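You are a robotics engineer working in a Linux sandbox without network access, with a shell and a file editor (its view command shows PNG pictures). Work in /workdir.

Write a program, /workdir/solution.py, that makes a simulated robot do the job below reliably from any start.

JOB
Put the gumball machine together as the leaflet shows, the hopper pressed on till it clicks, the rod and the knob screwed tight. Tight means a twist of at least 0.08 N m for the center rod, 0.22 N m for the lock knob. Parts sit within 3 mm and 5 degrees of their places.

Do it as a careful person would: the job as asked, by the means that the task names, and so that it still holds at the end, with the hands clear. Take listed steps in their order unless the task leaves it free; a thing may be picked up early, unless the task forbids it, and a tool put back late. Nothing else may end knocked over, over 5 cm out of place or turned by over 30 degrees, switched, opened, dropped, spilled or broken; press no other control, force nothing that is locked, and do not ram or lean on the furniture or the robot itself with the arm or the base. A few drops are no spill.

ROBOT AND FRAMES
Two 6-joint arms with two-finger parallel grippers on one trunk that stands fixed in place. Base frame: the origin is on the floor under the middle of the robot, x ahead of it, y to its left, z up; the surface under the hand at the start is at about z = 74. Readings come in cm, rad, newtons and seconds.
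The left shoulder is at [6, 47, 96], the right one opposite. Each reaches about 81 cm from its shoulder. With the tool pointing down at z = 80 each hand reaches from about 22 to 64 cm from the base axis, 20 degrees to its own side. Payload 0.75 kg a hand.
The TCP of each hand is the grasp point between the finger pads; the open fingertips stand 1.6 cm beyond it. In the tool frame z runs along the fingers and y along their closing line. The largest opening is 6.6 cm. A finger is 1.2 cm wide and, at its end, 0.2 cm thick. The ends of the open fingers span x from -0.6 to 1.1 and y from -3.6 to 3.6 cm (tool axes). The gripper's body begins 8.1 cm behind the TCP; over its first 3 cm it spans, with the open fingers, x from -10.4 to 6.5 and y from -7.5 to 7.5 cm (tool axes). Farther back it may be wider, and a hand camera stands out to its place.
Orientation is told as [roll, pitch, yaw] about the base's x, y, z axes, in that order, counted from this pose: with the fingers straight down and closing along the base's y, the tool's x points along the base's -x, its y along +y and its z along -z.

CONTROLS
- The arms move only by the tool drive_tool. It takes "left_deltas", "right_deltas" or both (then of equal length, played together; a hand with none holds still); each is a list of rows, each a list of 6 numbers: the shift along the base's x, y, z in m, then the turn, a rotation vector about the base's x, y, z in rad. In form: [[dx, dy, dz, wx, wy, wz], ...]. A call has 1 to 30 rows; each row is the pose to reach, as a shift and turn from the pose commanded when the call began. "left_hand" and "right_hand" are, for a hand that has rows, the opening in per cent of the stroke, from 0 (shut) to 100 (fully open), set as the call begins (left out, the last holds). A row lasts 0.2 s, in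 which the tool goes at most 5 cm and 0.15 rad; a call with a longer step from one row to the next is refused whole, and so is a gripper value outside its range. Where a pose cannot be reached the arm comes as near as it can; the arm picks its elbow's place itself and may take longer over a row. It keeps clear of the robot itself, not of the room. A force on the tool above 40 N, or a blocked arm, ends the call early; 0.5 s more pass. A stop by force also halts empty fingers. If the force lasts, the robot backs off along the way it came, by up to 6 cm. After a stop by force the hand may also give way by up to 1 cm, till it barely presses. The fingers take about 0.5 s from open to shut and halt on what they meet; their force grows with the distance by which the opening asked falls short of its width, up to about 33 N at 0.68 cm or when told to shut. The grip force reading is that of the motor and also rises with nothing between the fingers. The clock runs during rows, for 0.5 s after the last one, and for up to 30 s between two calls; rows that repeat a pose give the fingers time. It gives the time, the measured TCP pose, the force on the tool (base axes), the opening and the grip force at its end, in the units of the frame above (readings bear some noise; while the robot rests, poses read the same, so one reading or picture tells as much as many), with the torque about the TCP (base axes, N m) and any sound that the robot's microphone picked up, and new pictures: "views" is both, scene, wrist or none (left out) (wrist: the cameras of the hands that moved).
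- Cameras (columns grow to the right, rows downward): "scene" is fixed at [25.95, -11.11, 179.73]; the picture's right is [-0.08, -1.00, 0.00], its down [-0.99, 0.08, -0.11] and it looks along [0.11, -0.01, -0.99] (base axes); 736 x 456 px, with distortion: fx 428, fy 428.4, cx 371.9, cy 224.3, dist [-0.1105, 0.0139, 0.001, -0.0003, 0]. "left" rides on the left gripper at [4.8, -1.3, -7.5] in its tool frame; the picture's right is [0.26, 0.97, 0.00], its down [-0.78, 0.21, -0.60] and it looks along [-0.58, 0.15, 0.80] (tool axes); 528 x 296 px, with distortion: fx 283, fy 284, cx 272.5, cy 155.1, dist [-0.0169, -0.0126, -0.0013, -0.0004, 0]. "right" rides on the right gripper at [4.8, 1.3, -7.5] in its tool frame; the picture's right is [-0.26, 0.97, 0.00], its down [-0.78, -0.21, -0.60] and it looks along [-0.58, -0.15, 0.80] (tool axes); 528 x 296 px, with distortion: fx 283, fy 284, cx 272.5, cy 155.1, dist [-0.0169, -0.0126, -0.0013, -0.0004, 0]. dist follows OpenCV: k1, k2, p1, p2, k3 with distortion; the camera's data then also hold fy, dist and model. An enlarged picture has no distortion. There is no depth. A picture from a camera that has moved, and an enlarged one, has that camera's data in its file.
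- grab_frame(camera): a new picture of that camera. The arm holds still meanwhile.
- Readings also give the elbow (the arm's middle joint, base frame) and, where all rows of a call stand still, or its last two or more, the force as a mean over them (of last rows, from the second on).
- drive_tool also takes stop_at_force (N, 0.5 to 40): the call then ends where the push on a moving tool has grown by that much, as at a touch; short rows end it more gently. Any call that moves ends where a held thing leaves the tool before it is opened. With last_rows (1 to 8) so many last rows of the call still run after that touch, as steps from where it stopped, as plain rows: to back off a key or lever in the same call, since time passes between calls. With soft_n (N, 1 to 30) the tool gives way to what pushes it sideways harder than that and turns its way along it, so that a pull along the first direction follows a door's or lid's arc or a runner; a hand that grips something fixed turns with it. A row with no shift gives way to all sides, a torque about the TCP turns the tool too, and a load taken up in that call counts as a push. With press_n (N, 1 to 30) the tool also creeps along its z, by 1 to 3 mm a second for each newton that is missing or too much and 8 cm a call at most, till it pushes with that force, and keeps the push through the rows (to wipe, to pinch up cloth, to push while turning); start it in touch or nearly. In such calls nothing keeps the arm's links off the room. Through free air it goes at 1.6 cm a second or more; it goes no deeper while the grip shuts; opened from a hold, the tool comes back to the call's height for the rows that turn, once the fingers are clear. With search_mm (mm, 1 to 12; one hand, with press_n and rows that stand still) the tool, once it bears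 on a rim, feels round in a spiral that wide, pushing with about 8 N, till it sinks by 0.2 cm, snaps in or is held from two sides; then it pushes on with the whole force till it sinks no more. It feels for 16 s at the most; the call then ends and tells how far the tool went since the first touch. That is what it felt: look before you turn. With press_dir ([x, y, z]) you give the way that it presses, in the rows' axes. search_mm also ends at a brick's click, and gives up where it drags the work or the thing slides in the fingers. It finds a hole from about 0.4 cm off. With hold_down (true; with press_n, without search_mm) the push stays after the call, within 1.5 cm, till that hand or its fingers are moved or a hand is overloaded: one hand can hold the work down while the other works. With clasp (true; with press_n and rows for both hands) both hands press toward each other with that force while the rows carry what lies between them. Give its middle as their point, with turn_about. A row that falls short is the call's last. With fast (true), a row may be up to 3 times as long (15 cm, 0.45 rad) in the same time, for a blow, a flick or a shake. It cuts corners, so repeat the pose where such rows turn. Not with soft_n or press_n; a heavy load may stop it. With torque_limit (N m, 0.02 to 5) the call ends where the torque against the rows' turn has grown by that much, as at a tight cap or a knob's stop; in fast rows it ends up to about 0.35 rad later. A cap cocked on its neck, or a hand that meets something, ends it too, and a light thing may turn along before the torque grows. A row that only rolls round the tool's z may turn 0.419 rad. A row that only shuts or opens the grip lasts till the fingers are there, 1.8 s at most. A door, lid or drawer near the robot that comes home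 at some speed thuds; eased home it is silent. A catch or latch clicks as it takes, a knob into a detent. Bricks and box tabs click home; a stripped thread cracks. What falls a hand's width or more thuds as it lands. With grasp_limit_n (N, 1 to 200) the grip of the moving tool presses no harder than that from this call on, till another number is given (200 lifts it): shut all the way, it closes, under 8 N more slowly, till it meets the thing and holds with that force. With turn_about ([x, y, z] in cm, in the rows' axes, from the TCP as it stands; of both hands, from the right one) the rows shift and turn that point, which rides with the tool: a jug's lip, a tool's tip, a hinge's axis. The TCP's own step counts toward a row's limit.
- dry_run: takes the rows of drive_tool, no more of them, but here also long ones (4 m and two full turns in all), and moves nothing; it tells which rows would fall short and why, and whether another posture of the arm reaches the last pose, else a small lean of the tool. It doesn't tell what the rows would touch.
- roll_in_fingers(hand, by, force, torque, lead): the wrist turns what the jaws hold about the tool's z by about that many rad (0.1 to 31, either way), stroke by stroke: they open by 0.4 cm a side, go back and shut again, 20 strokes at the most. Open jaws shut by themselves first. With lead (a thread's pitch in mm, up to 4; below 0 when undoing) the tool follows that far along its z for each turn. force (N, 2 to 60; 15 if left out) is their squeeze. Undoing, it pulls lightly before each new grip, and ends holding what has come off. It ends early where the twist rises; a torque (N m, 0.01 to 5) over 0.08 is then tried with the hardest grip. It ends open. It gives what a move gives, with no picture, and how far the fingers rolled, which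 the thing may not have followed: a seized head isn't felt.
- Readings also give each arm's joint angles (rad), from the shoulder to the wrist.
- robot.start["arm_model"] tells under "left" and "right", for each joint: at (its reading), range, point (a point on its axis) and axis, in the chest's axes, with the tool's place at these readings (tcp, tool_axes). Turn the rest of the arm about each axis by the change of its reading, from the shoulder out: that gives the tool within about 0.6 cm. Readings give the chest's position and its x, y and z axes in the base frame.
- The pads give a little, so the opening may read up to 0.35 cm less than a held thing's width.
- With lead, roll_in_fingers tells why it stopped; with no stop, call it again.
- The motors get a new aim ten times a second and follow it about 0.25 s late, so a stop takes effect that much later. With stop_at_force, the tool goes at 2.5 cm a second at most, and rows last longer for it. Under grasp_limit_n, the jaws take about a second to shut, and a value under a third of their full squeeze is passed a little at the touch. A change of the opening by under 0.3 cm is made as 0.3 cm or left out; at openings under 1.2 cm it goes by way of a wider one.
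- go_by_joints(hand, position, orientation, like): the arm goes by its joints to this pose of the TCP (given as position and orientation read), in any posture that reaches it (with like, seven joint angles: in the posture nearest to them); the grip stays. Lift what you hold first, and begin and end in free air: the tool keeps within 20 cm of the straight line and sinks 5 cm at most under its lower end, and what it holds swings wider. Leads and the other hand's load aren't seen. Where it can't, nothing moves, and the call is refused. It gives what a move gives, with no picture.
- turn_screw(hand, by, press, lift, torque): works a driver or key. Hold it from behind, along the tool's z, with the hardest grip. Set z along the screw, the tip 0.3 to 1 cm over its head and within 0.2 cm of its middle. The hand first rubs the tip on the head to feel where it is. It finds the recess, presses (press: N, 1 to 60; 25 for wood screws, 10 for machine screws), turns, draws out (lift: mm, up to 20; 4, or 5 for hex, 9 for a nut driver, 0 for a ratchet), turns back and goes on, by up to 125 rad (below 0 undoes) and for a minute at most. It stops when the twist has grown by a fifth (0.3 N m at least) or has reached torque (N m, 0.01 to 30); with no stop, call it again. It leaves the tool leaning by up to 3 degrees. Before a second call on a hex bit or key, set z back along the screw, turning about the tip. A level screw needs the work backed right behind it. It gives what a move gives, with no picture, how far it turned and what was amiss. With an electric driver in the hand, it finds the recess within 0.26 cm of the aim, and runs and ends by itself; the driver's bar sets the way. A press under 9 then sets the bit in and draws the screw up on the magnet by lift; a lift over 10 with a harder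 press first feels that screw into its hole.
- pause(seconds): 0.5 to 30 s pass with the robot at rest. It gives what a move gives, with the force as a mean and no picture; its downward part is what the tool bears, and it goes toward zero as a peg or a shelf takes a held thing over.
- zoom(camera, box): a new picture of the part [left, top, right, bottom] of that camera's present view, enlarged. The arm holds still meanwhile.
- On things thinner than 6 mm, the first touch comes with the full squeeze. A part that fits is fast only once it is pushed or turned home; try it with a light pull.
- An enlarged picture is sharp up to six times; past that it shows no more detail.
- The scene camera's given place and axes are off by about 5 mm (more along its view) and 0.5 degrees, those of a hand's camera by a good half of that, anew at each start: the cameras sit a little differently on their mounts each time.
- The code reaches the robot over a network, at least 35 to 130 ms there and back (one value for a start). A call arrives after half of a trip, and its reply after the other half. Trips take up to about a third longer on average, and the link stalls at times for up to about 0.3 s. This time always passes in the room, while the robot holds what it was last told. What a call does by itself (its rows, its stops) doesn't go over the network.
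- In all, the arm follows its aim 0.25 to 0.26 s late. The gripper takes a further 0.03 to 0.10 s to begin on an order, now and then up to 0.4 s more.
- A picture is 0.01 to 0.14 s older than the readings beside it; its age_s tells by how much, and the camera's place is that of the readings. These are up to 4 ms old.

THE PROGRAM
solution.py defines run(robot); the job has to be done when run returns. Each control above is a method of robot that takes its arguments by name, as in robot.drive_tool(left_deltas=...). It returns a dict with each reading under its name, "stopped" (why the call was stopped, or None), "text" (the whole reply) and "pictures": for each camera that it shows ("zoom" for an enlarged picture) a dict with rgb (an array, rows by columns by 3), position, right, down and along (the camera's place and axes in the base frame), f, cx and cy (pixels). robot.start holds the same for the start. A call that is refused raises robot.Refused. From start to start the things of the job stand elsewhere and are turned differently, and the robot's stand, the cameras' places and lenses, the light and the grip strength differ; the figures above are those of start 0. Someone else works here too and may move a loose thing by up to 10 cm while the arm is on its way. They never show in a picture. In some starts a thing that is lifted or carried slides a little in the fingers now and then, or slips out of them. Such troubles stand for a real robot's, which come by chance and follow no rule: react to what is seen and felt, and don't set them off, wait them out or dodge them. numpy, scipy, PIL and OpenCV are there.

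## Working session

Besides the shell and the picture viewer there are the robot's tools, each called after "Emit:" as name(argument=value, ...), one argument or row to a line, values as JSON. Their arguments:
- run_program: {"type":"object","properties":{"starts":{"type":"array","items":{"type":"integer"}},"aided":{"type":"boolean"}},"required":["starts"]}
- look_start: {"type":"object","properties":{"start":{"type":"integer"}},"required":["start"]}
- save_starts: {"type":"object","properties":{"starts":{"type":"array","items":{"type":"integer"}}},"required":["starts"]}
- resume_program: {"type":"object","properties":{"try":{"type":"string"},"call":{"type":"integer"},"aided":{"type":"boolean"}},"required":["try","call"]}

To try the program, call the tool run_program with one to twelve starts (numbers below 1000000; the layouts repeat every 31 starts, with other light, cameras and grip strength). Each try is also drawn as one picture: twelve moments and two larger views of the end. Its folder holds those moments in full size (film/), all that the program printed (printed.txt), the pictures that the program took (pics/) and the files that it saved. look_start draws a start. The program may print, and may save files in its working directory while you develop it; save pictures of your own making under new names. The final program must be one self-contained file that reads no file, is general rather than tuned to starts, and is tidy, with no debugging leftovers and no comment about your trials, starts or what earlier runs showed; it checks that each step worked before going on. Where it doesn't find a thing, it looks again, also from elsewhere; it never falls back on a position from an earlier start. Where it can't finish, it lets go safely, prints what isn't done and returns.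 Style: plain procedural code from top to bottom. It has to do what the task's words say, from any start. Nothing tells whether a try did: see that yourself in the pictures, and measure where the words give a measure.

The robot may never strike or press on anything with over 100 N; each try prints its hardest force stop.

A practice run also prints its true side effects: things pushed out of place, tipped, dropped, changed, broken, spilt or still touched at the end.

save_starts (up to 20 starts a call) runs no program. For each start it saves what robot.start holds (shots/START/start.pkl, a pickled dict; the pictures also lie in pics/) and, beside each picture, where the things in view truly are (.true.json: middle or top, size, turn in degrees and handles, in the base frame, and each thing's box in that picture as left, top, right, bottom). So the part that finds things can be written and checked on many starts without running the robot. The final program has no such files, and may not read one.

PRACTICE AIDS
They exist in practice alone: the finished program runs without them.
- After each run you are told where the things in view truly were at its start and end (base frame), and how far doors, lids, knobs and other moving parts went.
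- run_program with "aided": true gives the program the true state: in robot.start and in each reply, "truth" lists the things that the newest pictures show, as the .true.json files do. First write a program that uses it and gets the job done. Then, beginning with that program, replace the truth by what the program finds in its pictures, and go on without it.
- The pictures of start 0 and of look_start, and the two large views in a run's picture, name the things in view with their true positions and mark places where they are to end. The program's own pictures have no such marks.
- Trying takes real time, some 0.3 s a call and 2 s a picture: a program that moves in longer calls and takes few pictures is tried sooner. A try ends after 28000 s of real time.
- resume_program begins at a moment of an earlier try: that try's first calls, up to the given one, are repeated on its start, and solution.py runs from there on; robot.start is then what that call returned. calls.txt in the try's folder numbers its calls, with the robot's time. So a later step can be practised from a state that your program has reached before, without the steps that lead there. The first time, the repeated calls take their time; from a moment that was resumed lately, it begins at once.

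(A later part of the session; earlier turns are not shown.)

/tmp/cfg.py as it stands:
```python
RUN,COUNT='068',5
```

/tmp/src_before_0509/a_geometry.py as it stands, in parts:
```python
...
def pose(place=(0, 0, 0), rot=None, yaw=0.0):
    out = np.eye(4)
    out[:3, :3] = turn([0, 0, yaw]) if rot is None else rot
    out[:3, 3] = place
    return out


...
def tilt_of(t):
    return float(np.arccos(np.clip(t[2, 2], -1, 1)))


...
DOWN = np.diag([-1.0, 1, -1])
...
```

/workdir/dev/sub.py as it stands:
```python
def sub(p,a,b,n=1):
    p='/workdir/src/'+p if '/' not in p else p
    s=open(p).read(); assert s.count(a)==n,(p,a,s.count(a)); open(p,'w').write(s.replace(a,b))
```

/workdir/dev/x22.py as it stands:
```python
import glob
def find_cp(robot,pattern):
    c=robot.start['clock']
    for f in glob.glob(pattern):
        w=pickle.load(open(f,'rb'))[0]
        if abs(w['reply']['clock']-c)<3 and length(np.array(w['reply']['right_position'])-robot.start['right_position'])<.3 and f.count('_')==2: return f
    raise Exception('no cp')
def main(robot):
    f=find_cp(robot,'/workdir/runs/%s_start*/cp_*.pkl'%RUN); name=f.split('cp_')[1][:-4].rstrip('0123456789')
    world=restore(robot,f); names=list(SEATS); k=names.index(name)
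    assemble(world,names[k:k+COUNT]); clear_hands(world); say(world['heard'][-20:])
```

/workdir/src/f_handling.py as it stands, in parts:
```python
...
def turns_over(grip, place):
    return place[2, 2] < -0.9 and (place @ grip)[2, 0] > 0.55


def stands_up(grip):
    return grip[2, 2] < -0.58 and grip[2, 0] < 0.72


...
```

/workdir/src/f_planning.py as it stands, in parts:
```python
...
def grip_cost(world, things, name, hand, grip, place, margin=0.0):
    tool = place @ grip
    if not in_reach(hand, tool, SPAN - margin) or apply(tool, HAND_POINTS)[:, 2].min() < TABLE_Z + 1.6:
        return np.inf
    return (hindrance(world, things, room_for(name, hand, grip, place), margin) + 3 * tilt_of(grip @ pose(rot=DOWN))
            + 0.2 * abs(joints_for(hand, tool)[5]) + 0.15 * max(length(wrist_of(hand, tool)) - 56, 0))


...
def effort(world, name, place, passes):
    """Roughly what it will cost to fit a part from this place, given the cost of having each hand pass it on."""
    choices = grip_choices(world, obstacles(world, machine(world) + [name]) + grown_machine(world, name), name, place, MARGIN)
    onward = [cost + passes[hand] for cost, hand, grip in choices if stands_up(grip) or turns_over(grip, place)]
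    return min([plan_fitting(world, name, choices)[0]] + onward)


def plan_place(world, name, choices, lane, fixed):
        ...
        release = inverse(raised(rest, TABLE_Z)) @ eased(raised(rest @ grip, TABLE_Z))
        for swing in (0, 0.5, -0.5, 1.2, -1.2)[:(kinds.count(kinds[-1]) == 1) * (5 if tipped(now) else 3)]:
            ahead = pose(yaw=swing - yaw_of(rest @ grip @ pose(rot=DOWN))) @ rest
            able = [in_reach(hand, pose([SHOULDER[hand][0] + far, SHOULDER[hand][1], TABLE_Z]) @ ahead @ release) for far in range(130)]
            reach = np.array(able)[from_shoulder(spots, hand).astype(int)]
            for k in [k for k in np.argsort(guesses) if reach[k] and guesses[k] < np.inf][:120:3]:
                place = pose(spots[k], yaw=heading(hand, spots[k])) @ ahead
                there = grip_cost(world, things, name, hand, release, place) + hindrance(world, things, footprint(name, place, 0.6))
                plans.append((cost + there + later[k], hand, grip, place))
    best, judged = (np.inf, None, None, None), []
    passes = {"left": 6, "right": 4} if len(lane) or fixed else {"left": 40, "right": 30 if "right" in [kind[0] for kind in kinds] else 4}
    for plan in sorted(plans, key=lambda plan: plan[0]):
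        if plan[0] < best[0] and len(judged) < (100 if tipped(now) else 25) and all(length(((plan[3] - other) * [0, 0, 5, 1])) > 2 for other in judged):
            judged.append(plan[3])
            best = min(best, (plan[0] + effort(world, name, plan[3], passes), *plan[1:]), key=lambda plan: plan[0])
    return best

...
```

```bash
cd /workdir; cat > /tmp/e.py <<'E'
from sub import sub
sub('f_planning.py','''    onward = [cost + passes[hand] for cost, hand, grip in choices if stands_up(grip) or turns_over(grip, place)]
''','''    onward = [cost + passes[hand] + 30 * turns_over(grip, place) for cost, hand, grip in choices if stands_up(grip) or turns_over(grip, place)]
''')
sub('f_planning.py','3 * tilt_of(grip @ pose(rot=DOWN))\n','3 * tilt_of(tool @ pose(rot=DOWN))\n')
E
dev/py /tmp/e.py
export OMP_NUM_THREADS=1 OPENBLAS_NUM_THREADS=1; ( (timeout 250 dev/py dev/tipsim.py cup 3 "[0,2,7,9]"; timeout 300 dev/py dev/tipsim.py mechanism 1 "range(8)") > /tmp/o0 2>&1 & (timeout 200 dev/py dev/tipsim.py rod 1 "range(6)"; timeout 170 dev/py dev/tipsim.py mechanism 2 "range(5)";timeout 170 dev/py dev/tipsim.py cup 1 "range(5)") > /tmp/o1 2>&1; wait); cat /tmp/o0 /tmp/o1
```

```text
0 |TIP [37. -2.] -160| cu>r37/89 cu>r-90/89 cu>r-90/89 cu>r-90/89 cu>r-90/89 cu>r-90/89 TROUBLE the cup can't be brought within reach 54s
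/workdir/dev/tipsim.py:16: RuntimeWarning: invalid value encountered in arcsin
  w['held'][hand]=name; w['g']=(hand[0],round(np.degrees(-np.arcsin(grip[2,0]))))
Traceback (most recent call last):
  File "/workdir/dev/tipsim.py", line 25, in tsim
    try: prepare(w,name); fetch(w,name)
                          ~~~~~^^^^^^^^
  File "/workdir/src/f_planning.py", line 156, in fetch
    relay(world, name)
    ~~~~~^^^^^^^^^^^^^
  File "/workdir/src/f_planning.py", line 141, in relay
    pick(world, name, hand, grip)
    ~~~~^^^^^^^^^^^^^^^^^^^^^^^^^
  File "/workdir/dev/tipsim.py", line 15, in pick_
    set_frame(w,name,'table',T,np.zeros(6)); log.append('|TIP %s %d|'%(T[:2,3].round(),np.degrees(np.arctan2(T[1,2],T[0,2])))); raise Trouble('slip')
                                                                                                                                ^^^^^^^^^^^^^^^^^^^^^
load.Trouble: slip

During handling of the above exception, another exception occurred:

Traceback (most recent call last):
  File "/workdir/dev/tipsim.py", line 37, in <module>
    t=time.time(); log=tsim(s,sys.argv[1],int(sys.argv[2])); builtins.print(s,' '.join(log),'%ds'%(time.time()-t),flush=True)
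                       ~~~~^^^^^^^^^^^^^^^^^^^^^^^^^^^^^^^^
  File "/workdir/dev/tipsim.py", line 28, in tsim
    log=log[-1:]; prepare(w,name); fetch(w,name)
                                   ~~~~~^^^^^^^^
  File "/workdir/src/f_planning.py", line 156, in fetch
    relay(world, name)
    ~~~~~^^^^^^^^^^^^^
  File "/workdir/src/f_planning.py", line 141, in relay
    pick(world, name, hand, grip)
    ~~~~^^^^^^^^^^^^^^^^^^^^^^^^^
  File "/workdir/dev/tipsim.py", line 16, in pick_
    w['held'][hand]=name; w['g']=(hand[0],round(np.degrees(-np.arcsin(grip[2,0]))))
                                          ~~~~~^^^^^^^^^^^^^^^^^^^^^^^^^^^^^^^^^^^
ValueError: cannot convert float NaN to integer
0 |TIP [35. 15.] -37| me>l28/0 fit0 14s
1 |TIP [29. 10.] 25| me>l28/0 fit0 27s
2 |TIP [29. 11.] 116| me>l-27/0 fit0 20s
3 |TIP [28.  2.] -58| me>r-55/45 me>r-55/45 me>r-55/45 me>r-55/45 me>r-27/0 fit0 31s
4 |TIP [35. 21.] 97| me>l18/0 fit0 19s
5 |TIP [30. 24.] -127| me>l18/0 fit0 22s
6 |TIP [31. 20.] -82| me>l18/0 fit0 15s
7 |TIP [46.  6.] 107| me>l37/0 fit0 15s
0 |TIP [ 57. -21.] -37| TROUBLE the rod can't be brought within reach 14s
1 |TIP [ 62. -24.] 2| ro>r62/89 fit53 21s
2 |TIP [ 53. -36.] 116| ro>r-80/90 fit53 21s
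3 |TIP [ 55. -16.] -93| TROUBLE the rod can't be brought within reach 12s
4 |TIP [ 48. -31.] 137| ro>r-80/90 fit53 22s
5 |TIP [51. -7.] -59| TROUBLE the rod can't be brought within reach 26s
0 |TIP [33. 10.] 23| me>l-90/90 me>l-90/90 me>l-90/90 me>l-90/90 me>l-90/90 me>l-90/90 TROUBLE the mechanism can't be brought within reach 49s
/workdir/dev/tipsim.py:16: RuntimeWarning: invalid value encountered in arcsin
  w['held'][hand]=name; w['g']=(hand[0],round(np.degrees(-np.arcsin(grip[2,0]))))
Traceback (most recent call last):
  File "/workdir/dev/tipsim.py", line 25, in tsim
    try: prepare(w,name); fetch(w,name)
                          ~~~~~^^^^^^^^
  File "/workdir/src/f_planning.py", line 156, in fetch
    relay(world, name)
    ~~~~~^^^^^^^^^^^^^
  File "/workdir/src/f_planning.py", line 141, in relay
    pick(world, name, hand, grip)
    ~~~~^^^^^^^^^^^^^^^^^^^^^^^^^
  File "/workdir/dev/tipsim.py", line 15, in pick_
    set_frame(w,name,'table',T,np.zeros(6)); log.append('|TIP %s %d|'%(T[:2,3].round(),np.degrees(np.arctan2(T[1,2],T[0,2])))); raise Trouble('slip')
                                                                                                                                ^^^^^^^^^^^^^^^^^^^^^
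load.Trouble: slip

During handling of the above exception, another exception occurred:

Traceback (most recent call last):
  File "/workdir/dev/tipsim.py", line 37, in <module>
    t=time.time(); log=tsim(s,sys.argv[1],int(sys.argv[2])); builtins.print(s,' '.join(log),'%ds'%(time.time()-t),flush=True)
                       ~~~~^^^^^^^^^^^^^^^^^^^^^^^^^^^^^^^^
  File "/workdir/dev/tipsim.py", line 28, in tsim
    log=log[-1:]; prepare(w,name); fetch(w,name)
                                   ~~~~~^^^^^^^^
  File "/workdir/src/f_planning.py", line 156, in fetch
    relay(world, name)
    ~~~~~^^^^^^^^^^^^^
  File "/workdir/src/f_planning.py", line 141, in relay
    pick(world, name, hand, grip)
    ~~~~^^^^^^^^^^^^^^^^^^^^^^^^^
  File "/workdir/dev/tipsim.py", line 16, in pick_
    w['held'][hand]=name; w['g']=(hand[0],round(np.degrees(-np.arcsin(grip[2,0]))))
                                          ~~~~~^^^^^^^^^^^^^^^^^^^^^^^^^^^^^^^^^^^
ValueError: cannot convert float NaN to integer
/workdir/dev/tipsim.py:16: RuntimeWarning: invalid value encountered in arcsin
  w['held'][hand]=name; w['g']=(hand[0],round(np.degrees(-np.arcsin(grip[2,0]))))
Traceback (most recent call last):
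  File "/workdir/dev/tipsim.py", line 25, in tsim
    try: prepare(w,name); fetch(w,name)
                          ~~~~~^^^^^^^^
  File "/workdir/src/f_planning.py", line 159, in fetch
    pick(world, name, "right", grip)
    ~~~~^^^^^^^^^^^^^^^^^^^^^^^^^^^^
  File "/workdir/dev/tipsim.py", line 15, in pick_
    set_frame(w,name,'table',T,np.zeros(6)); log.append('|TIP %s %d|'%(T[:2,3].round(),np.degrees(np.arctan2(T[1,2],T[0,2])))); raise Trouble('slip')
                                                                                                                                ^^^^^^^^^^^^^^^^^^^^^
load.Trouble: slip

During handling of the above exception, another exception occurred:

Traceback (most recent call last):
  File "/workdir/dev/tipsim.py", line 37, in <module>
    t=time.time(); log=tsim(s,sys.argv[1],int(sys.argv[2])); builtins.print(s,' '.join(log),'%ds'%(time.time()-t),flush=True)
                       ~~~~^^^^^^^^^^^^^^^^^^^^^^^^^^^^^^^^
  File "/workdir/dev/tipsim.py", line 28, in tsim
    log=log[-1:]; prepare(w,name); fetch(w,name)
                                   ~~~~~^^^^^^^^
  File "/workdir/src/f_planning.py", line 156, in fetch
    relay(world, name)
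    ~~~~~^^^^^^^^^^^^^
  File "/workdir/src/f_planning.py", line 141, in relay
    pick(world, name, hand, grip)
    ~~~~^^^^^^^^^^^^^^^^^^^^^^^^^
  File "/workdir/dev/tipsim.py", line 16, in pick_
    w['held'][hand]=name; w['g']=(hand[0],round(np.degrees(-np.arcsin(grip[2,0]))))
                                          ~~~~~^^^^^^^^^^^^^^^^^^^^^^^^^^^^^^^^^^^
ValueError: cannot convert float NaN to integer
```

```bash
cd /workdir; grep -h -o "the [a-z]* slipped out" runs/0[4-7]*/dbg.txt | sort | uniq -c; cat > /tmp/e.py <<'E'
from sub import sub
sub('f_planning.py','''    onward = [cost + passes[hand] + 30 * turns_over(grip, place) for cost, hand, grip in choices if stands_up(grip) or turns_over(grip, place)]
''','''    onward = [cost + passes[hand] + 15 * tilt_of(place) for cost, hand, grip in choices if stands_up(grip) or turns_over(grip, place)]
''')
E
dev/py /tmp/e.py; sed -i 's/np.arcsin(grip\[2,0\])/np.arcsin(np.clip(grip[2,0],-1,1))/' dev/tipsim.py
export OMP_NUM_THREADS=1 OPENBLAS_NUM_THREADS=1; ( (timeout 250 dev/py dev/tipsim.py cup 3 "[0,2,7,9]"; timeout 300 dev/py dev/tipsim.py mechanism 1 "[3,8,9,10,11,12,13]") > /tmp/o0 2>&1 & (timeout 280 dev/py dev/tipsim.py mechanism 2 "range(8)";timeout 270 dev/py dev/tipsim.py cup 1 "range(8)") > /tmp/o1 2>&1; wait); cat /tmp/o0 /tmp/o1 | cut -c1-200
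```

```text
      1 the cup slipped out
      4 the globe slipped out
      2 the knob slipped out
      4 the lid slipped out
     10 the mechanism slipped out
      2 the plate slipped out
      1 the ring slipped out
      3 the rod slipped out
      3 the wheel slipped out
0 |TIP [37. -2.] -160| cu>r37/89 cu>r-90/89 cu>r-90/89 cu>r-90/89 cu>r-90/89 cu>r-90/89 TROUBLE the cup can't be brought within reach 55s
2 |TIP [47. -0.] 111| cu>l-10/180 gl>r0/0 cu>r37/89 cu>r-90/89 cu>l-90/89 cu>r-90/89 cu>l-90/89 TROUBLE the cup can't be brought within reach 65s
7 |TIP [ 30. -19.] 97| cu>r0/180 gl>r0/0 cu>r37/90 cu>r90/90 cu>r90/89 cu>r90/89 cu>r90/89 TROUBLE the cup can't be brought within reach 45s
9 |TIP [ 61. -10.] -63| ro>r10/0 cu>r-19/180 kn>r0/0 cu>l-10/180 cu>l-10/179 cu>l-10/180 cu>l-10/180 cu>l-10/180 TROUBLE the cup can't be brought within reach 80s
3 |TIP [28.  2.] -58| me>r-55/45 me>r-55/45 me>r-55/45 me>r-55/45 me>r-27/0 fit0 29s
8 |TIP [31. 13.] -146| me>r-18/0 fit0 19s
9 |TIP [32. 17.] -66| me>r1/0 fit0 28s
10 |TIP [ 64. -12.] -175| me>r-18/0 fit0 13s
11 |TIP [41. -0.] 97| me>l28/0 fit0 37s
12 |TIP [36.  5.] 77| me>l9/0 fit0 26s
13 |TIP [25. 11.] 36| me>l28/0 fit0 26s
0 |TIP [33. 10.] 23| me>l-90/90 me>l-90/90 me>l-90/90 me>l-90/90 me>l-90/90 me>l-90/90 TROUBLE the mechanism can't be brought within reach 48s
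1 |TIP [31. 16.] -52| me>l90/90 me>r-90/90 me>r-90/90 me>r-90/90 me>r-90/90 me>r-90/90 TROUBLE the mechanism can't be brought within reach 52s
2 |TIP [32. 13.] 123| me>l-90/90 me>l-90/90 me>l-90/90 me>l-90/90 me>l-90/89 me>l-90/89 TROUBLE the mechanism can't be brought within reach 47s
3 |TIP [35.  2.] 136| me>l-90/89 me>l-90/89 me>l-90/89 me>l-90/89 me>l-90/89 me>l-90/89 TROUBLE the mechanism can't be brought within reach 43s
4 |TIP [41. 22.] 123| me>l-90/89 me>r81/89 me>r-43/0 fit0 24s
5 |TIP [34. 20.] 114| me>l-90/90 me>l-90/90 me>l-90/90 me>l-90/90 me>l-90/90 me>l-90/90 TROUBLE the mechanism can't be brought within reach 48s
0 |TIP [32.  6.] -37| cu>r-62/89 cu>l-90/89 cu>l-90/89 cu>l-90/89 cu>l-90/89 cu>l-90/89 TROUBLE the cup can't be brought within reach 46s
1 |TIP [27. -2.] 25| cu>r90/89 cu>r90/89 cu>r90/89 cu>r90/89 cu>r90/90 cu>r90/89 TROUBLE the cup can't be brought within reach 52s
2 |TIP [43. -5.] 116| cu>r-90/90 cu>l-90/89 cu>r-90/89 cu>l-90/89 cu>r-90/89 cu>l-90/89 TROUBLE the cup can't be brought within reach 50s
3 |TIP [ 29. -11.] -58| cu>r-90/90 cu>r-90/89 cu>r-90/89 cu>r-90/89 cu>r-90/89 cu>r-90/89 TROUBLE the cup can't be brought within reach 35s
4 |TIP [43. 17.] 97| cu>l-81/89 cu>r-90/89 cu>r81/89 cu>r53/0 fit0 32s
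```

```bash
cd /workdir; cat > /tmp/e.py <<'E'
from sub import sub
sub('f_planning.py','''cost + passes[hand] + 15 * tilt_of(place) for''','''cost + passes[hand] for''')
sub('f_planning.py','''plans.append((cost + there + later[k], hand, grip, place))''','''plans.append((cost + there + later[k] + 8 * tilt_of(rest), hand, grip, place))''')
E
dev/py /tmp/e.py
export OMP_NUM_THREADS=1 OPENBLAS_NUM_THREADS=1; ( (timeout 250 dev/py dev/tipsim.py cup 3 "[0,2,7,9]"; timeout 300 dev/py dev/tipsim.py mechanism 1 "[3,8,9]"; timeout 200 dev/py dev/tipsim.py knob 2 "range(10,16)") > /tmp/o0 2>&1 & (timeout 280 dev/py dev/tipsim.py mechanism 2 "range(8)";timeout 270 dev/py dev/tipsim.py cup 1 "range(8)") > /tmp/o1 2>&1; wait); cat /tmp/o0 /tmp/o1 | cut -c1-200
```

```text
0 |TIP [37. -2.] -160| cu>r0/180 cu>r0/180 cu>r0/180 cu>r0/180 cu>r0/180 cu>r0/180 TROUBLE the cup can't be brought within reach 77s
2 |TIP [47. -0.] 111| cu>l-10/180 cu>l0/180 cu>r0/179 cu>r0/180 cu>r0/180 cu>r0/180 TROUBLE the cup can't be brought within reach 76s
7 |TIP [ 30. -19.] 97| cu>r0/180 cu>r0/180 cu>r0/180 cu>r0/180 cu>r0/180 cu>r0/180 TROUBLE the cup can't be brought within reach 46s
3 |TIP [28.  2.] -58| me>l37/0 fit0 13s
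8 |TIP [31. 13.] -146| me>r-18/0 fit0 18s
9 |TIP [32. 17.] -66| me>r1/0 fit0 27s
10 |TIP [39. -5.] -6| kn>r37/90 fit53 19s
11 |TIP [40.  8.] -116| kn>r37/90 fit53 36s
12 |TIP [31. -5.] 132| kn>r37/90 fit53 27s
13 |TIP [ 39. -25.] 75| kn>r28/180 kn>r37/90 fit53 29s
14 |TIP [39. -4.] 14| kn>r37/90 fit53 26s
15 |TIP [ 35. -18.] 91| kn>r0/180 cu>l0/0 me>l0/0 ho>l0/0 kn>l37/89 kn>l53/0 fit0 42s
0 |TIP [33. 10.] 23| me>l-90/90 me>l53/0 fit0 20s
1 |TIP [31. 16.] -52| ho>r19/0 me>l53/0 fit0 23s
2 |TIP [32. 13.] 123| me>l-90/90 me>r53/0 fit0 23s
3 |TIP [35.  2.] 136| me>l-90/89 me>r53/0 fit0 20s
4 |TIP [41. 22.] 123| me>l-90/89 ho>r19/0 me>l53/0 fit0 29s
5 |TIP [34. 20.] 114| me>l-90/90 me>l53/0 fit0 26s
6 |TIP [35. 19.] -123| me>l53/0 fit0 16s
7 |TIP [47.  7.] -177| me>l53/0 fit0 16s
0 |TIP [32.  6.] -37| cu>r-62/89 cu>r53/0 fit0 22s
1 |TIP [27. -2.] 25| ho>r19/0 cu>l53/0 fit0 32s
2 |TIP [43. -5.] 116| cu>r-90/90 cu>r53/0 fit0 26s
3 |TIP [ 29. -11.] -58| cu>r-90/90 cu>r53/0 fit0 21s
4 |TIP [43. 17.] 97| me>l0/0 cu>l53/0 fit0 27s
5 |TIP [30. 14.] -127| cu>l53/0 fit0 23s
6 |TIP [30.  3.] -82| cu>r-90/90 cu>l53/0 fit0 22s
7 |TIP [ 34. -22.] 107| cu>r90/90 cu>r53/0 fit0 21s
```

```bash
cd /workdir; sed -i 's/later\[k\] + 8 \* tilt_of(rest)/later[k] + 15 * tilt_of(rest)/' src/f_planning.py
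export OMP_NUM_THREADS=1 OPENBLAS_NUM_THREADS=1; ( (timeout 250 dev/py dev/tipsim.py cup 3 "[0,2]") > /tmp/o0 2>&1 & (timeout 280 dev/py dev/tipsim.py cup 3 "[7,1,3]") > /tmp/o1 2>&1; wait); cat /tmp/o0 /tmp/o1 | cut -c1-200;  echo "RUN,COUNT='074',5" > /tmp/cfg.py; dev/mk.sh dev/xlib4.py dev/x22.py /tmp/cfg.py
```

```text
0 |TIP [37. -2.] -160| cu>r37/89 cu>r-90/89 cu>l53/0 fit0 34s
2 |TIP [47. -0.] 111| cu>l-10/180 me>r19/0 ho>l0/0 cu>l37/89 cu>l53/0 fit0 58s
7 |TIP [ 30. -19.] 97| cu>r0/180 gl>r0/0 cu>r37/90 cu>r53/0 fit0 33s
1 |TIP [30.  0.] -150| cu>l0/180 cu>r37/89 cu>r53/0 fit0 43s
3 |TIP [ 36. -10.] 117| me>r0/0 cu>r37/90 cu>r53/0 fit0 36s
```

Emit:
resume_program(
  try="074_start117",
  call=858,
  aided=true,
)

```text
start 117: the program ran to its end; ended at 1697 s after 162 calls; force stops 9, the hardest at 52 N; side effects: none; picture: runs/081_start117/film.png
truly, at the start (base frame, cm): machine base middle [41.3, -11.7, 78.5], turned 5.0 degrees; coin cup middle [33.0, -25.0, 75.9], turned 119.0 degrees; coin mechanism middle [44.0, 16.9, 76.2], turned -133.0 degrees; candy wheel middle [28.9, 19.7, 75.2], turned 30.0 degrees; brush plate middle [55.5, 18.6, 74.8], turned 90.0 degrees; globe middle [53.8, -37.1, 78.8], turned 161.0 degrees; sealing ring middle [49.2, 2.1, 74.6], turned 179.0 degrees; machine lid middle [34.0, -37.9, 75.5], turned 13.0 degrees; hopper middle [34.8, 3.7, 76.5], turned -105.0 degrees; center rod middle [53.3, -17.5, 79.9], turned 90.0 degrees; lock knob middle [27.6, -13.5, 75.0], turned -3.0 degrees
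truly, at the end (base frame, cm): machine base middle [40.8, -12.2, 78.5], turned 8.0 degrees; coin mechanism middle [41.6, -17.3, 80.6], turned 8.0 degrees; candy wheel middle [40.8, -12.2, 84.9], turned 13.0 degrees; brush plate middle [40.8, -12.5, 85.3], turned 1.0 degrees; globe middle [40.9, -12.2, 88.4], turned 174.0 degrees; sealing ring middle [40.9, -12.3, 93.1], turned -174.0 degrees; machine lid middle [40.8, -12.3, 94.6], turned 23.0 degrees; hopper middle [40.8, -12.2, 85.0], turned -172.0 degrees; center rod middle [40.8, -12.2, 91.8], turned -172.0 degrees; lock knob middle [44.2, -40.6, 75.4], turned -149.0 degrees; green plug middle [41.7, -51.3, 74.6], turned -90.0 degrees; green lead middle [31.0, -56.5, 74.3]; green plug middle [41.7, -61.7, 74.6], turned -90.0 degrees; blue plug middle [41.8, -68.3, 74.6], turned -90.0 degrees; gumball refill jar middle [77.8, -39.0, 81.5], turned -102.0 degrees; green tray middle [46.6, 54.5, 75.4], turned -90.0 degrees
nstall
    fetch(world, name)
    ~~~~~^^^^^^^^^^^^^
  File "solution.py", line 1589, in fetch
    pick(world, name, "right", grip)
    ~~~~^^^^^^^^^^^^^^^^^^^^^^^^^^^^
  File "solution.py", line 1351, in pick
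    grasp(world, name, hand, grip)
    ~~~~~^^^^^^^^^^^^^^^^^^^^^^^^^
  File "solution.py", line 1335, in grasp
    travel(world, hand, over(above))
    ~~~~~~^^^^^^^^^^^^^^^^^^^^^^^^^^
  File "solution.py", line 1178, in travel
    glide(world, hand, goals + [goal], **options)
    ~~~~~^^^^^^^^^^^^^^^^^^^^^^^^^^^^^^^^^^^^^^^^
  File "solution.py", line 1132, in glide
    raise Trouble(f"the {hand} hand was stopped on its way")
<run_path>.Trouble: the right hand was stopped on its way
```

```bash
cd /workdir; cut -c1-330 runs/081_start117/dbg.txt | head -120
```

```text
T 1430.7
CHECKPOINT knob 858
   obs0 #5 scene base n36 m0.74 s3 [ 2.5  0.7 -2.6  0.  -0.  -0. ]
   lost ['knob']
   tried knob [22.5 -7.5 74. ] [ 0.19  0.07  0.1   0.08  0.11  0.09  0.06  0.07 -0.01 -0.02 -0.02  0.05 -0.01  0.3   0.29  0.3   0.29  0.31  0.29  0.29  0.29  0.29  0.28  0.29  0.29]
   CAND scene knob 0.8 0.31 [22.41 -7.88] True
   obs1 #9 right lid n125 m0.42 s0 [ 0.9  0.3 -0.9  0.  -0.  -0.1]
   obs2 #9 right base n48 m0.58 s1 [-0.4 -0.4  0.  -0.1  0.1 -0.6]
   obs3 #9 right hopper n87 m0.24 s1 [ 0.4  0.1 -0.8 -0.  -0.   0.1]
   obs4 #9 right ring none
   obs5 #9 right plate none
   obs6 #9 right globe n25 m0.40 s0 [ 0.2  0.  -0.3 -0.  -0.  -0. ]
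   obs7 #9 right cup none
   obs8 #9 right stand n83 m0.63 s31 [  9.6  -0.8 -26.8  -0.1   0.5  -0.5]
   obs9 #9 right wheel none
   obs10 #9 right mechanism n30 m0.29 s2 [-1.2 -0.6  3.9 -0.1 -0.  -0. ]
   obs11 #9 right rod none
   obs12 #13 left lid none
   obs13 #13 left base n56 m0.60 s0 [ 0.7 -1.   1.2 -0.2 -0.1 -0.1]
   obs14 #13 left hopper none
   obs15 #13 left ring none
   obs16 #13 left plate none
   obs17 #13 left globe none
   obs18 #13 left cup none
   obs19 #13 left stand none
   obs20 #13 left wheel none
   obs21 #13 left mechanism none
   obs22 #13 left rod none
   obs23 #17 right lid n157 m0.45 s2 [ 0.3  1.   1.9  0.1 -0.2  0.2]
   obs24 #17 right base n36 m0.39 s2 [-1.3  0.9  1.7  0.2  0.1 -0.1]
   obs25 #17 right hopper n144 m0.23 s1 [ 0.9  0.1 -1.2  0.  -0.1  0.1]
   obs26 #17 right ring none
   obs27 #17 right plate none
   obs28 #17 right globe n40 m0.39 s0 [ 0.4 -0.  -0.6  0.   0.   0.1]
   obs29 #17 right cup none
   obs30 #17 right stand none
   obs31 #17 right wheel none
   obs32 #17 right mechanism none
   obs33 #17 right rod none
   tried knob [22.5 -8.  74. ] [ 0.15  0.07 -0.03  0.04  0.08  0.08 -0.03 -0.03 -0.04 -0.04 -0.04  0.1   0.1   0.22  0.21  0.21  0.21  0.22  0.22  0.21  0.21  0.21  0.22  0.21  0.21]
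   CAND right knob 0.94 0.22 [22.28 -7.91] True
   obs34 #22 right lid none
   obs35 #22 right base n64 m0.46 s2 [ 0.1  0.5  0.2  0.1 -0.  -0.5]
   obs36 #22 right hopper none
   obs37 #22 right ring none
   obs38 #22 right plate none
   obs39 #22 right globe none
   obs40 #22 right cup none
   obs41 #22 right stand none
   obs42 #22 right wheel none
   obs43 #22 right mechanism none
   obs44 #22 right rod none
   obs45 #26 left lid n144 m0.63 s1 [-1.6 -0.9 -0.5  0.   0.1 -0.2]
   obs46 #26 left base n92 m0.59 s2 [ 0.3 -1.9 -1.  -0.2  0.   0. ]
   obs47 #26 left hopper n191 m0.29 s1 [ 0.3 -1.1 -1.3  0.  -0.  -0.1]
   obs48 #26 left ring none
   obs49 #26 left plate n36 m0.05 s0 [ 0.  -0.  -0.1  0.  -0.  -0. ]
   obs50 #26 left globe n73 m0.40 s1 [ 0.5 -1.7 -1.6  0.  -0.  -0. ]
   obs51 #26 left cup none
   obs52 #26 left stand n69 m0.50 s9 [  7.9 -10.8 -14.7   0.1   0.1   0.4]
   obs53 #26 left wheel none
   obs54 #26 left mechanism none
   obs55 #26 left rod n26 m0.49 s0 [-0.2  0.7  0.6  0.  -0.  -0. ]
   tried knob [22.5 -8.  74. ] [0.45 0.16 0.15 0.28 0.29 0.15 0.12 0.07 0.16 0.27 0.26 0.16 0.15 0.53 0.54 0.53 0.51 0.52 0.53 0.53 0.52 0.53 0.54 0.53 0.53]
   CAND left knob 0.51 0.54 [22.32 -7.81] True
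   obs56 #27 left knob n174 m0.63 s0 [ 0.1  0.4 -0.7  0.  -0.   0.3]
   relay knob 82.9 right [ 34.75 -37.  ] 152
   obs57 #31 right knob n217 m0.47 s0 [ 0.2  1.8  0.2  0.2 -0.4  0.5]
   obs58 #32 right knob n366 m0.42 s1 [-0.5 -0.1  1.1  0.1 -0.2  0.7]
   #33 drive_tool: right hand out of reach, approached as far as the arm can: row 3 (row 3: the arm would meet the robot's body; short by 1.7 cm and 0.07 rad)
   #35 drive_tool: right hand out of reach, approached as far as the arm can: row 1 (row 1: the arm would meet the robot's body; short by 1.8 cm and 0.07 rad)
   #37 drive_tool: right hand out of reach, approached as far as the arm can: row 1 (row 1: the arm would meet the robot's body; short by 1.8 cm and 0.07 rad)
   #39 drive_tool: right hand out of reach, approached as far as the arm can: row 1 (row 1: the arm would meet the robot's body; short by 1.8 cm and 0.052 rad)
   #41 drive_tool: right hand out of reach, approached as far as the arm can: row 1 (row 1: the arm would meet the robot's body; short by 1.7 cm and 0.052 rad)
   #43 drive_tool: right hand out of reach, approached as far as the arm can: row 1 (row 1: the arm would meet the robot's body; short by 3.9 cm and 0.122 rad)
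   #45 drive_tool: right hand out of reach, approached as far as the arm can: row 1 (row 1: the arm would meet the robot's body; short by 2.9 cm and 0.087 rad)
   #47 drive_tool: right hand out of reach, approached as far as the arm can: row 1 (row 1: the arm would meet the robot's body; short by 2.8 cm and 0.087 rad)
   #49 drive_tool: right hand out of reach, approached as far as the arm can: row 1 (row 1: the arm would meet the robot's body; short by 2.9 cm and 0.087 rad)
   #51 drive_tool: right hand out of reach, approached as far as the arm can: row 1 (row 1: the arm would meet the robot's body; short by 3.0 cm and 0.087 rad)
   #53 drive_tool: right hand out of reach, approached as far as the arm can: row 1 (row 1: the arm would meet the robot's body; short by 2.8 cm and 0.087 rad)
   #55 drive_tool: right hand out of reach, approached as far as the arm can: row 1 (row 1: the arm would meet the robot's body; short by 2.8 cm and 0.07 rad)
   #57 drive_tool: right hand out of reach, approached as far as the arm can: row 1 (row 1: the arm would meet the robot's body; short by 2.8 cm and 0.07 rad)
   #59 drive_tool: right hand out of reach, approached as far as the arm can: row 1 (row 1: the arm would meet the robot's body; short by 2.9 cm and 0.07 rad)
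knob: the right hand can't reach where it should; trying again
T 1522.0
CHECKPOINT knob2 918
   obs59 #64 scene base n44 m0.72 s2 [-1.4 -1.   3.9 -0.  -0.   0.1]
   obs60 #64 scene knob n25 m0.34 s1 [-0.5 -0.6 -3.4 -0.1  0.   0.1]
   relay knob 82.8 right [ 34.74 -37.  ] 152
   obs61 #66 right knob n220 m0.58 s0 [-1.8 -1.6 -0.8  0.2 -0.   0.1]
   obs62 #67 right knob n366 m0.52 s0 [-0.  -0.2  0.4 -0.1 -0.1  0.3]
   obs63 #69 right knob n347 m0.41 s0 [ 0.5 -0.8 -0.2  0.  -0.   0.2]
   obs64 #74 right knob n353 m0.40 s1 [ 0.1 -0.4 -0.5 -0.  -0.1  0.3]
   pick miss [ 0.2  0.4 -0.3  0.  -0.1  0.3]
   width knob 2.7
   obs65 #78 right knob n289 m0.51 s0 [ 0.3  0.3 -0.2 -0.2 -0.1 -0.1]
   obs66 #78 right knob n290 m0.52 s0 [ 0.4  0.2 -0.3 -0.9 -0.5 -0.1]
   obs67 #78 right knob n289 m0.51 s0 [ 0.3  0.3 -0.2 -0.2 -0.1 -0.1]
   obs68 #81 right knob n289 m0.56 s0 [ 0.1 -0.1 -0.5 -0.1 -0.1 -0. ]
   obs69 #81 right knob n289 m0.56 s0 [ 0.2 -0.1 -0.5 -0.3 -0.7  0.1]
   obs70 #81 right knob n289 m0.56 s0 [ 0.1 -0.1 -0.5 -0.1 -0.1 -0. ]
   obs71 #88 scene base n45 m0.71 s1 [-1.4 -1.   3.3 -0.  -0.   0.1]
   obs72 #88 scene knob n28 m0.32 s1 [ 2.1  1.5 -2.5  0.  -0.   0. ]
   relay knob 30.8 right [ 43.09 -40.06] 143
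   obs73 #90 right knob n224 m0.61 s0 [-0.2  0.6  0.  -0.1 -0.2  0.3]
   obs74 #91 right knob n404 m0.51 s1 [-0.1 -0.1  0.4 -0.1  0.   0.8]
   obs75 #93 right knob n365 m0.45 s0 [ 0.2 -0.3  0.2 -0.1 -0.   0. ]
   obs76 #97 right knob n375 m0.43 s0 [ 0.1 -0.1  0.1 -0.   0.  -0.1]
   pick miss [ 0.2 -0.1 -0.2 -0.2  0.1 -0.1]
   width knob 2.7
   obs77 #103 right knob n300 m0.51 s0 [ 0.2 -0.  -0.2 -0.  -0.1 -0. ]
   obs78 #103 right knob n289 m0.55 s0 [ 0.1 -0.2 -0.4 -0.9  0.5 -0.2]
   obs79 #103 right knob n300 m0.51 s0 [ 0.2 -0.  -0.2 -0.  -0.1 -0. ]
   obs80 #106 right knob n303 m0.42 s1 [ 0.1 -0.3 -0.7  0.4  0.2 -0.2]
   obs81 #106 right knob n292 m0.46 s1 [ 0.2 -0.6 -1.   1.8  0.9 -0.7]
   obs82 #106 right knob n303 m0.42 s1 [ 0.1 -0.3 -0.7  0.4  0.2 -0.2]
   obs83 #114 scene base n46 m0.73 s1 [-1.5 -1.   3.  -0.  -0.   0.1]
   obs84 #114 scene knob none
   obs85 #115 scene knob n184 m0.48 s1 [  5.7  -1.6 -18.5   0.    0.    0.2]
   fetch knob 2.1 53
```

View /workdir/runs/081_start117/film.png

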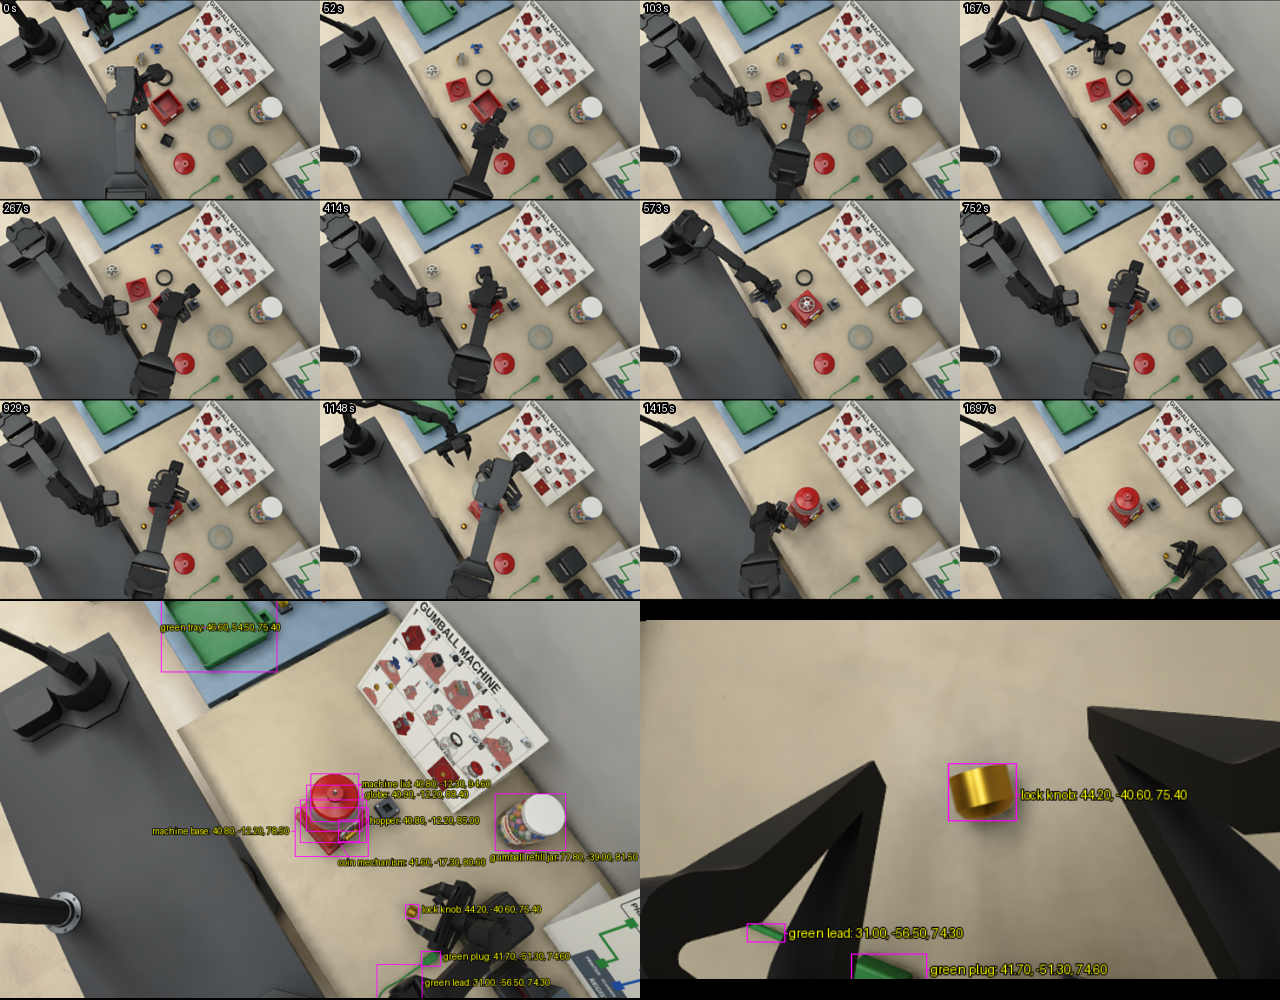

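```bash
cd /workdir; tail -60 runs/081_start117/dbg.txt | cut -c1-220; wc -l src/*.py
```

```text
   obs86 #117 right knob n168 m0.55 s0 [ 1.1 -1.6  0.  -0.1 -0.1  0.4]
   obs87 #118 right knob n306 m0.46 s0 [-0.2  0.2  0.5 -0.  -0.1  0.2]
   obs88 #120 right knob n235 m0.59 s3 [-0.5 -1.7 -4.1 -0.1 -0.1 -0.2]
   #122 drive_tool: stopped in row 7 (right hand): the force on the tool passed its limit at 46 N (the readings are from after the stop); the commanded pose is now the measured one
   #124 drive_tool: stopped in row 4 (right hand): the force on the tool passed its limit at 40 N (the readings are from after the stop); the commanded pose is now the measured one
   #125 go_by_joints: stopped (right hand): the force on the tool passed its limit at 41 N (the readings are from after the stop); the commanded pose is now the measured one
   #126 drive_tool: stopped in row 4 (right hand): the force on the tool passed its limit at 52 N (the readings are from after the stop); the commanded pose is now the measured one
   #127 go_by_joints: stopped (right hand): the force on the tool passed its limit at 51 N (the readings are from after the stop); the commanded pose is now the measured one
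knob: the right hand was stopped on its way; trying again
T 1642.7
CHECKPOINT knob3 985
   obs89 #131 scene base n46 m0.73 s1 [-1.5 -1.   2.7 -0.   0.   0.1]
   obs90 #131 scene knob none
   obs91 #132 scene knob n186 m0.49 s4 [  6.    0.1 -19.1   0.2   0.2   0. ]
   fetch knob 2.1 53
   obs92 #134 right knob n201 m0.51 s0 [-0.8 -0.2  0.4  0.   0.2 -0.3]
   obs93 #135 right knob n301 m0.49 s0 [ 0.   0.   0.2 -0.   0.1  0. ]
   obs94 #137 right knob n168 m0.55 s0 [ 0.1 -0.2 -1.6 -0.1  0.1  0.1]
   #140 drive_tool: stopped in row 8 (right hand): the force on the tool passed its limit at 40 N (the readings are from after the stop); the commanded pose is now the measured one
   #142 drive_tool: stopped in row 3 (right hand): the force on the tool passed its limit at 52 N (the readings are from after the stop); the commanded pose is now the measured one
knob: the right hand was stopped on its way; trying again
T 1668.0
CHECKPOINT knob4 1001
   obs95 #147 scene base n46 m0.74 s1 [-1.5 -1.   2.5 -0.   0.   0.1]
   obs96 #147 scene knob none
   obs97 #148 scene knob n187 m0.49 s2 [  5.9   0.6 -18.4   0.2   0.1  -0.1]
   fetch knob 2.1 53
   obs98 #150 right knob n206 m0.54 s0 [ 0.7 -0.6 -1.2  0.2  0.3  0.2]
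   obs99 #151 right knob n375 m0.47 s0 [ 0.1 -0.4 -0.8 -0.   0.2 -0.1]
   #152 drive_tool: stopped in row 10 (right hand): the force on the tool passed its limit at 40 N (the readings are from after the stop); the commanded pose is now the measured one
knob: the right hand was stopped on its way; trying again
T 1683.1
CHECKPOINT knob5 1011
   obs100 #156 scene base n46 m0.75 s1 [-1.5 -0.9  2.3 -0.   0.   0.1]
   obs101 #156 scene knob none
   obs102 #157 scene knob n188 m0.49 s1 [  5.3   0.8 -18.    0.3   0.1  -0.2]
   fetch knob 2.1 53
   obs103 #159 right knob n205 m0.54 s0 [ 0.6  0.1 -0.1 -0.1  0.1 -0. ]
   obs104 #160 right knob n365 m0.47 s1 [-0.1 -0.  -0.1 -0.1  0.3  0. ]
   #161 drive_tool: stopped in row 10 (right hand): the force on the tool passed its limit at 40 N (the readings are from after the stop); the commanded pose is now the measured one
nstall
    fetch(world, name)
    ~~~~~^^^^^^^^^^^^^
  File "solution.py", line 1589, in fetch
    pick(world, name, "right", grip)
    ~~~~^^^^^^^^^^^^^^^^^^^^^^^^^^^^
  File "solution.py", line 1351, in pick
    grasp(world, name, hand, grip)
    ~~~~~^^^^^^^^^^^^^^^^^^^^^^^^^
  File "solution.py", line 1335, in grasp
    travel(world, hand, over(above))
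    ~~~~~~^^^^^^^^^^^^^^^^^^^^^^^^^^
  File "solution.py", line 1178, in travel
    glide(world, hand, goals + [goal], **options)
    ~~~~~^^^^^^^^^^^^^^^^^^^^^^^^^^^^^^^^^^^^^^^^
  File "solution.py", line 1132, in glide
    raise Trouble(f"the {hand} hand was stopped on its way")
<run_path>.Trouble: the right hand was stopped on its way

cpu 26 calls 162
   177 src/a_geometry.py
    92 src/b_parts.py
   224 src/c_pictures.py
   221 src/d_filter.py
   232 src/d_finding.py
   279 src/e_moving.py
   205 src/f_handling.py
   255 src/f_planning.py
   257 src/g_fitting.py
   129 src/h_screwing.py
    65 src/i_main.py
  2136 total
```

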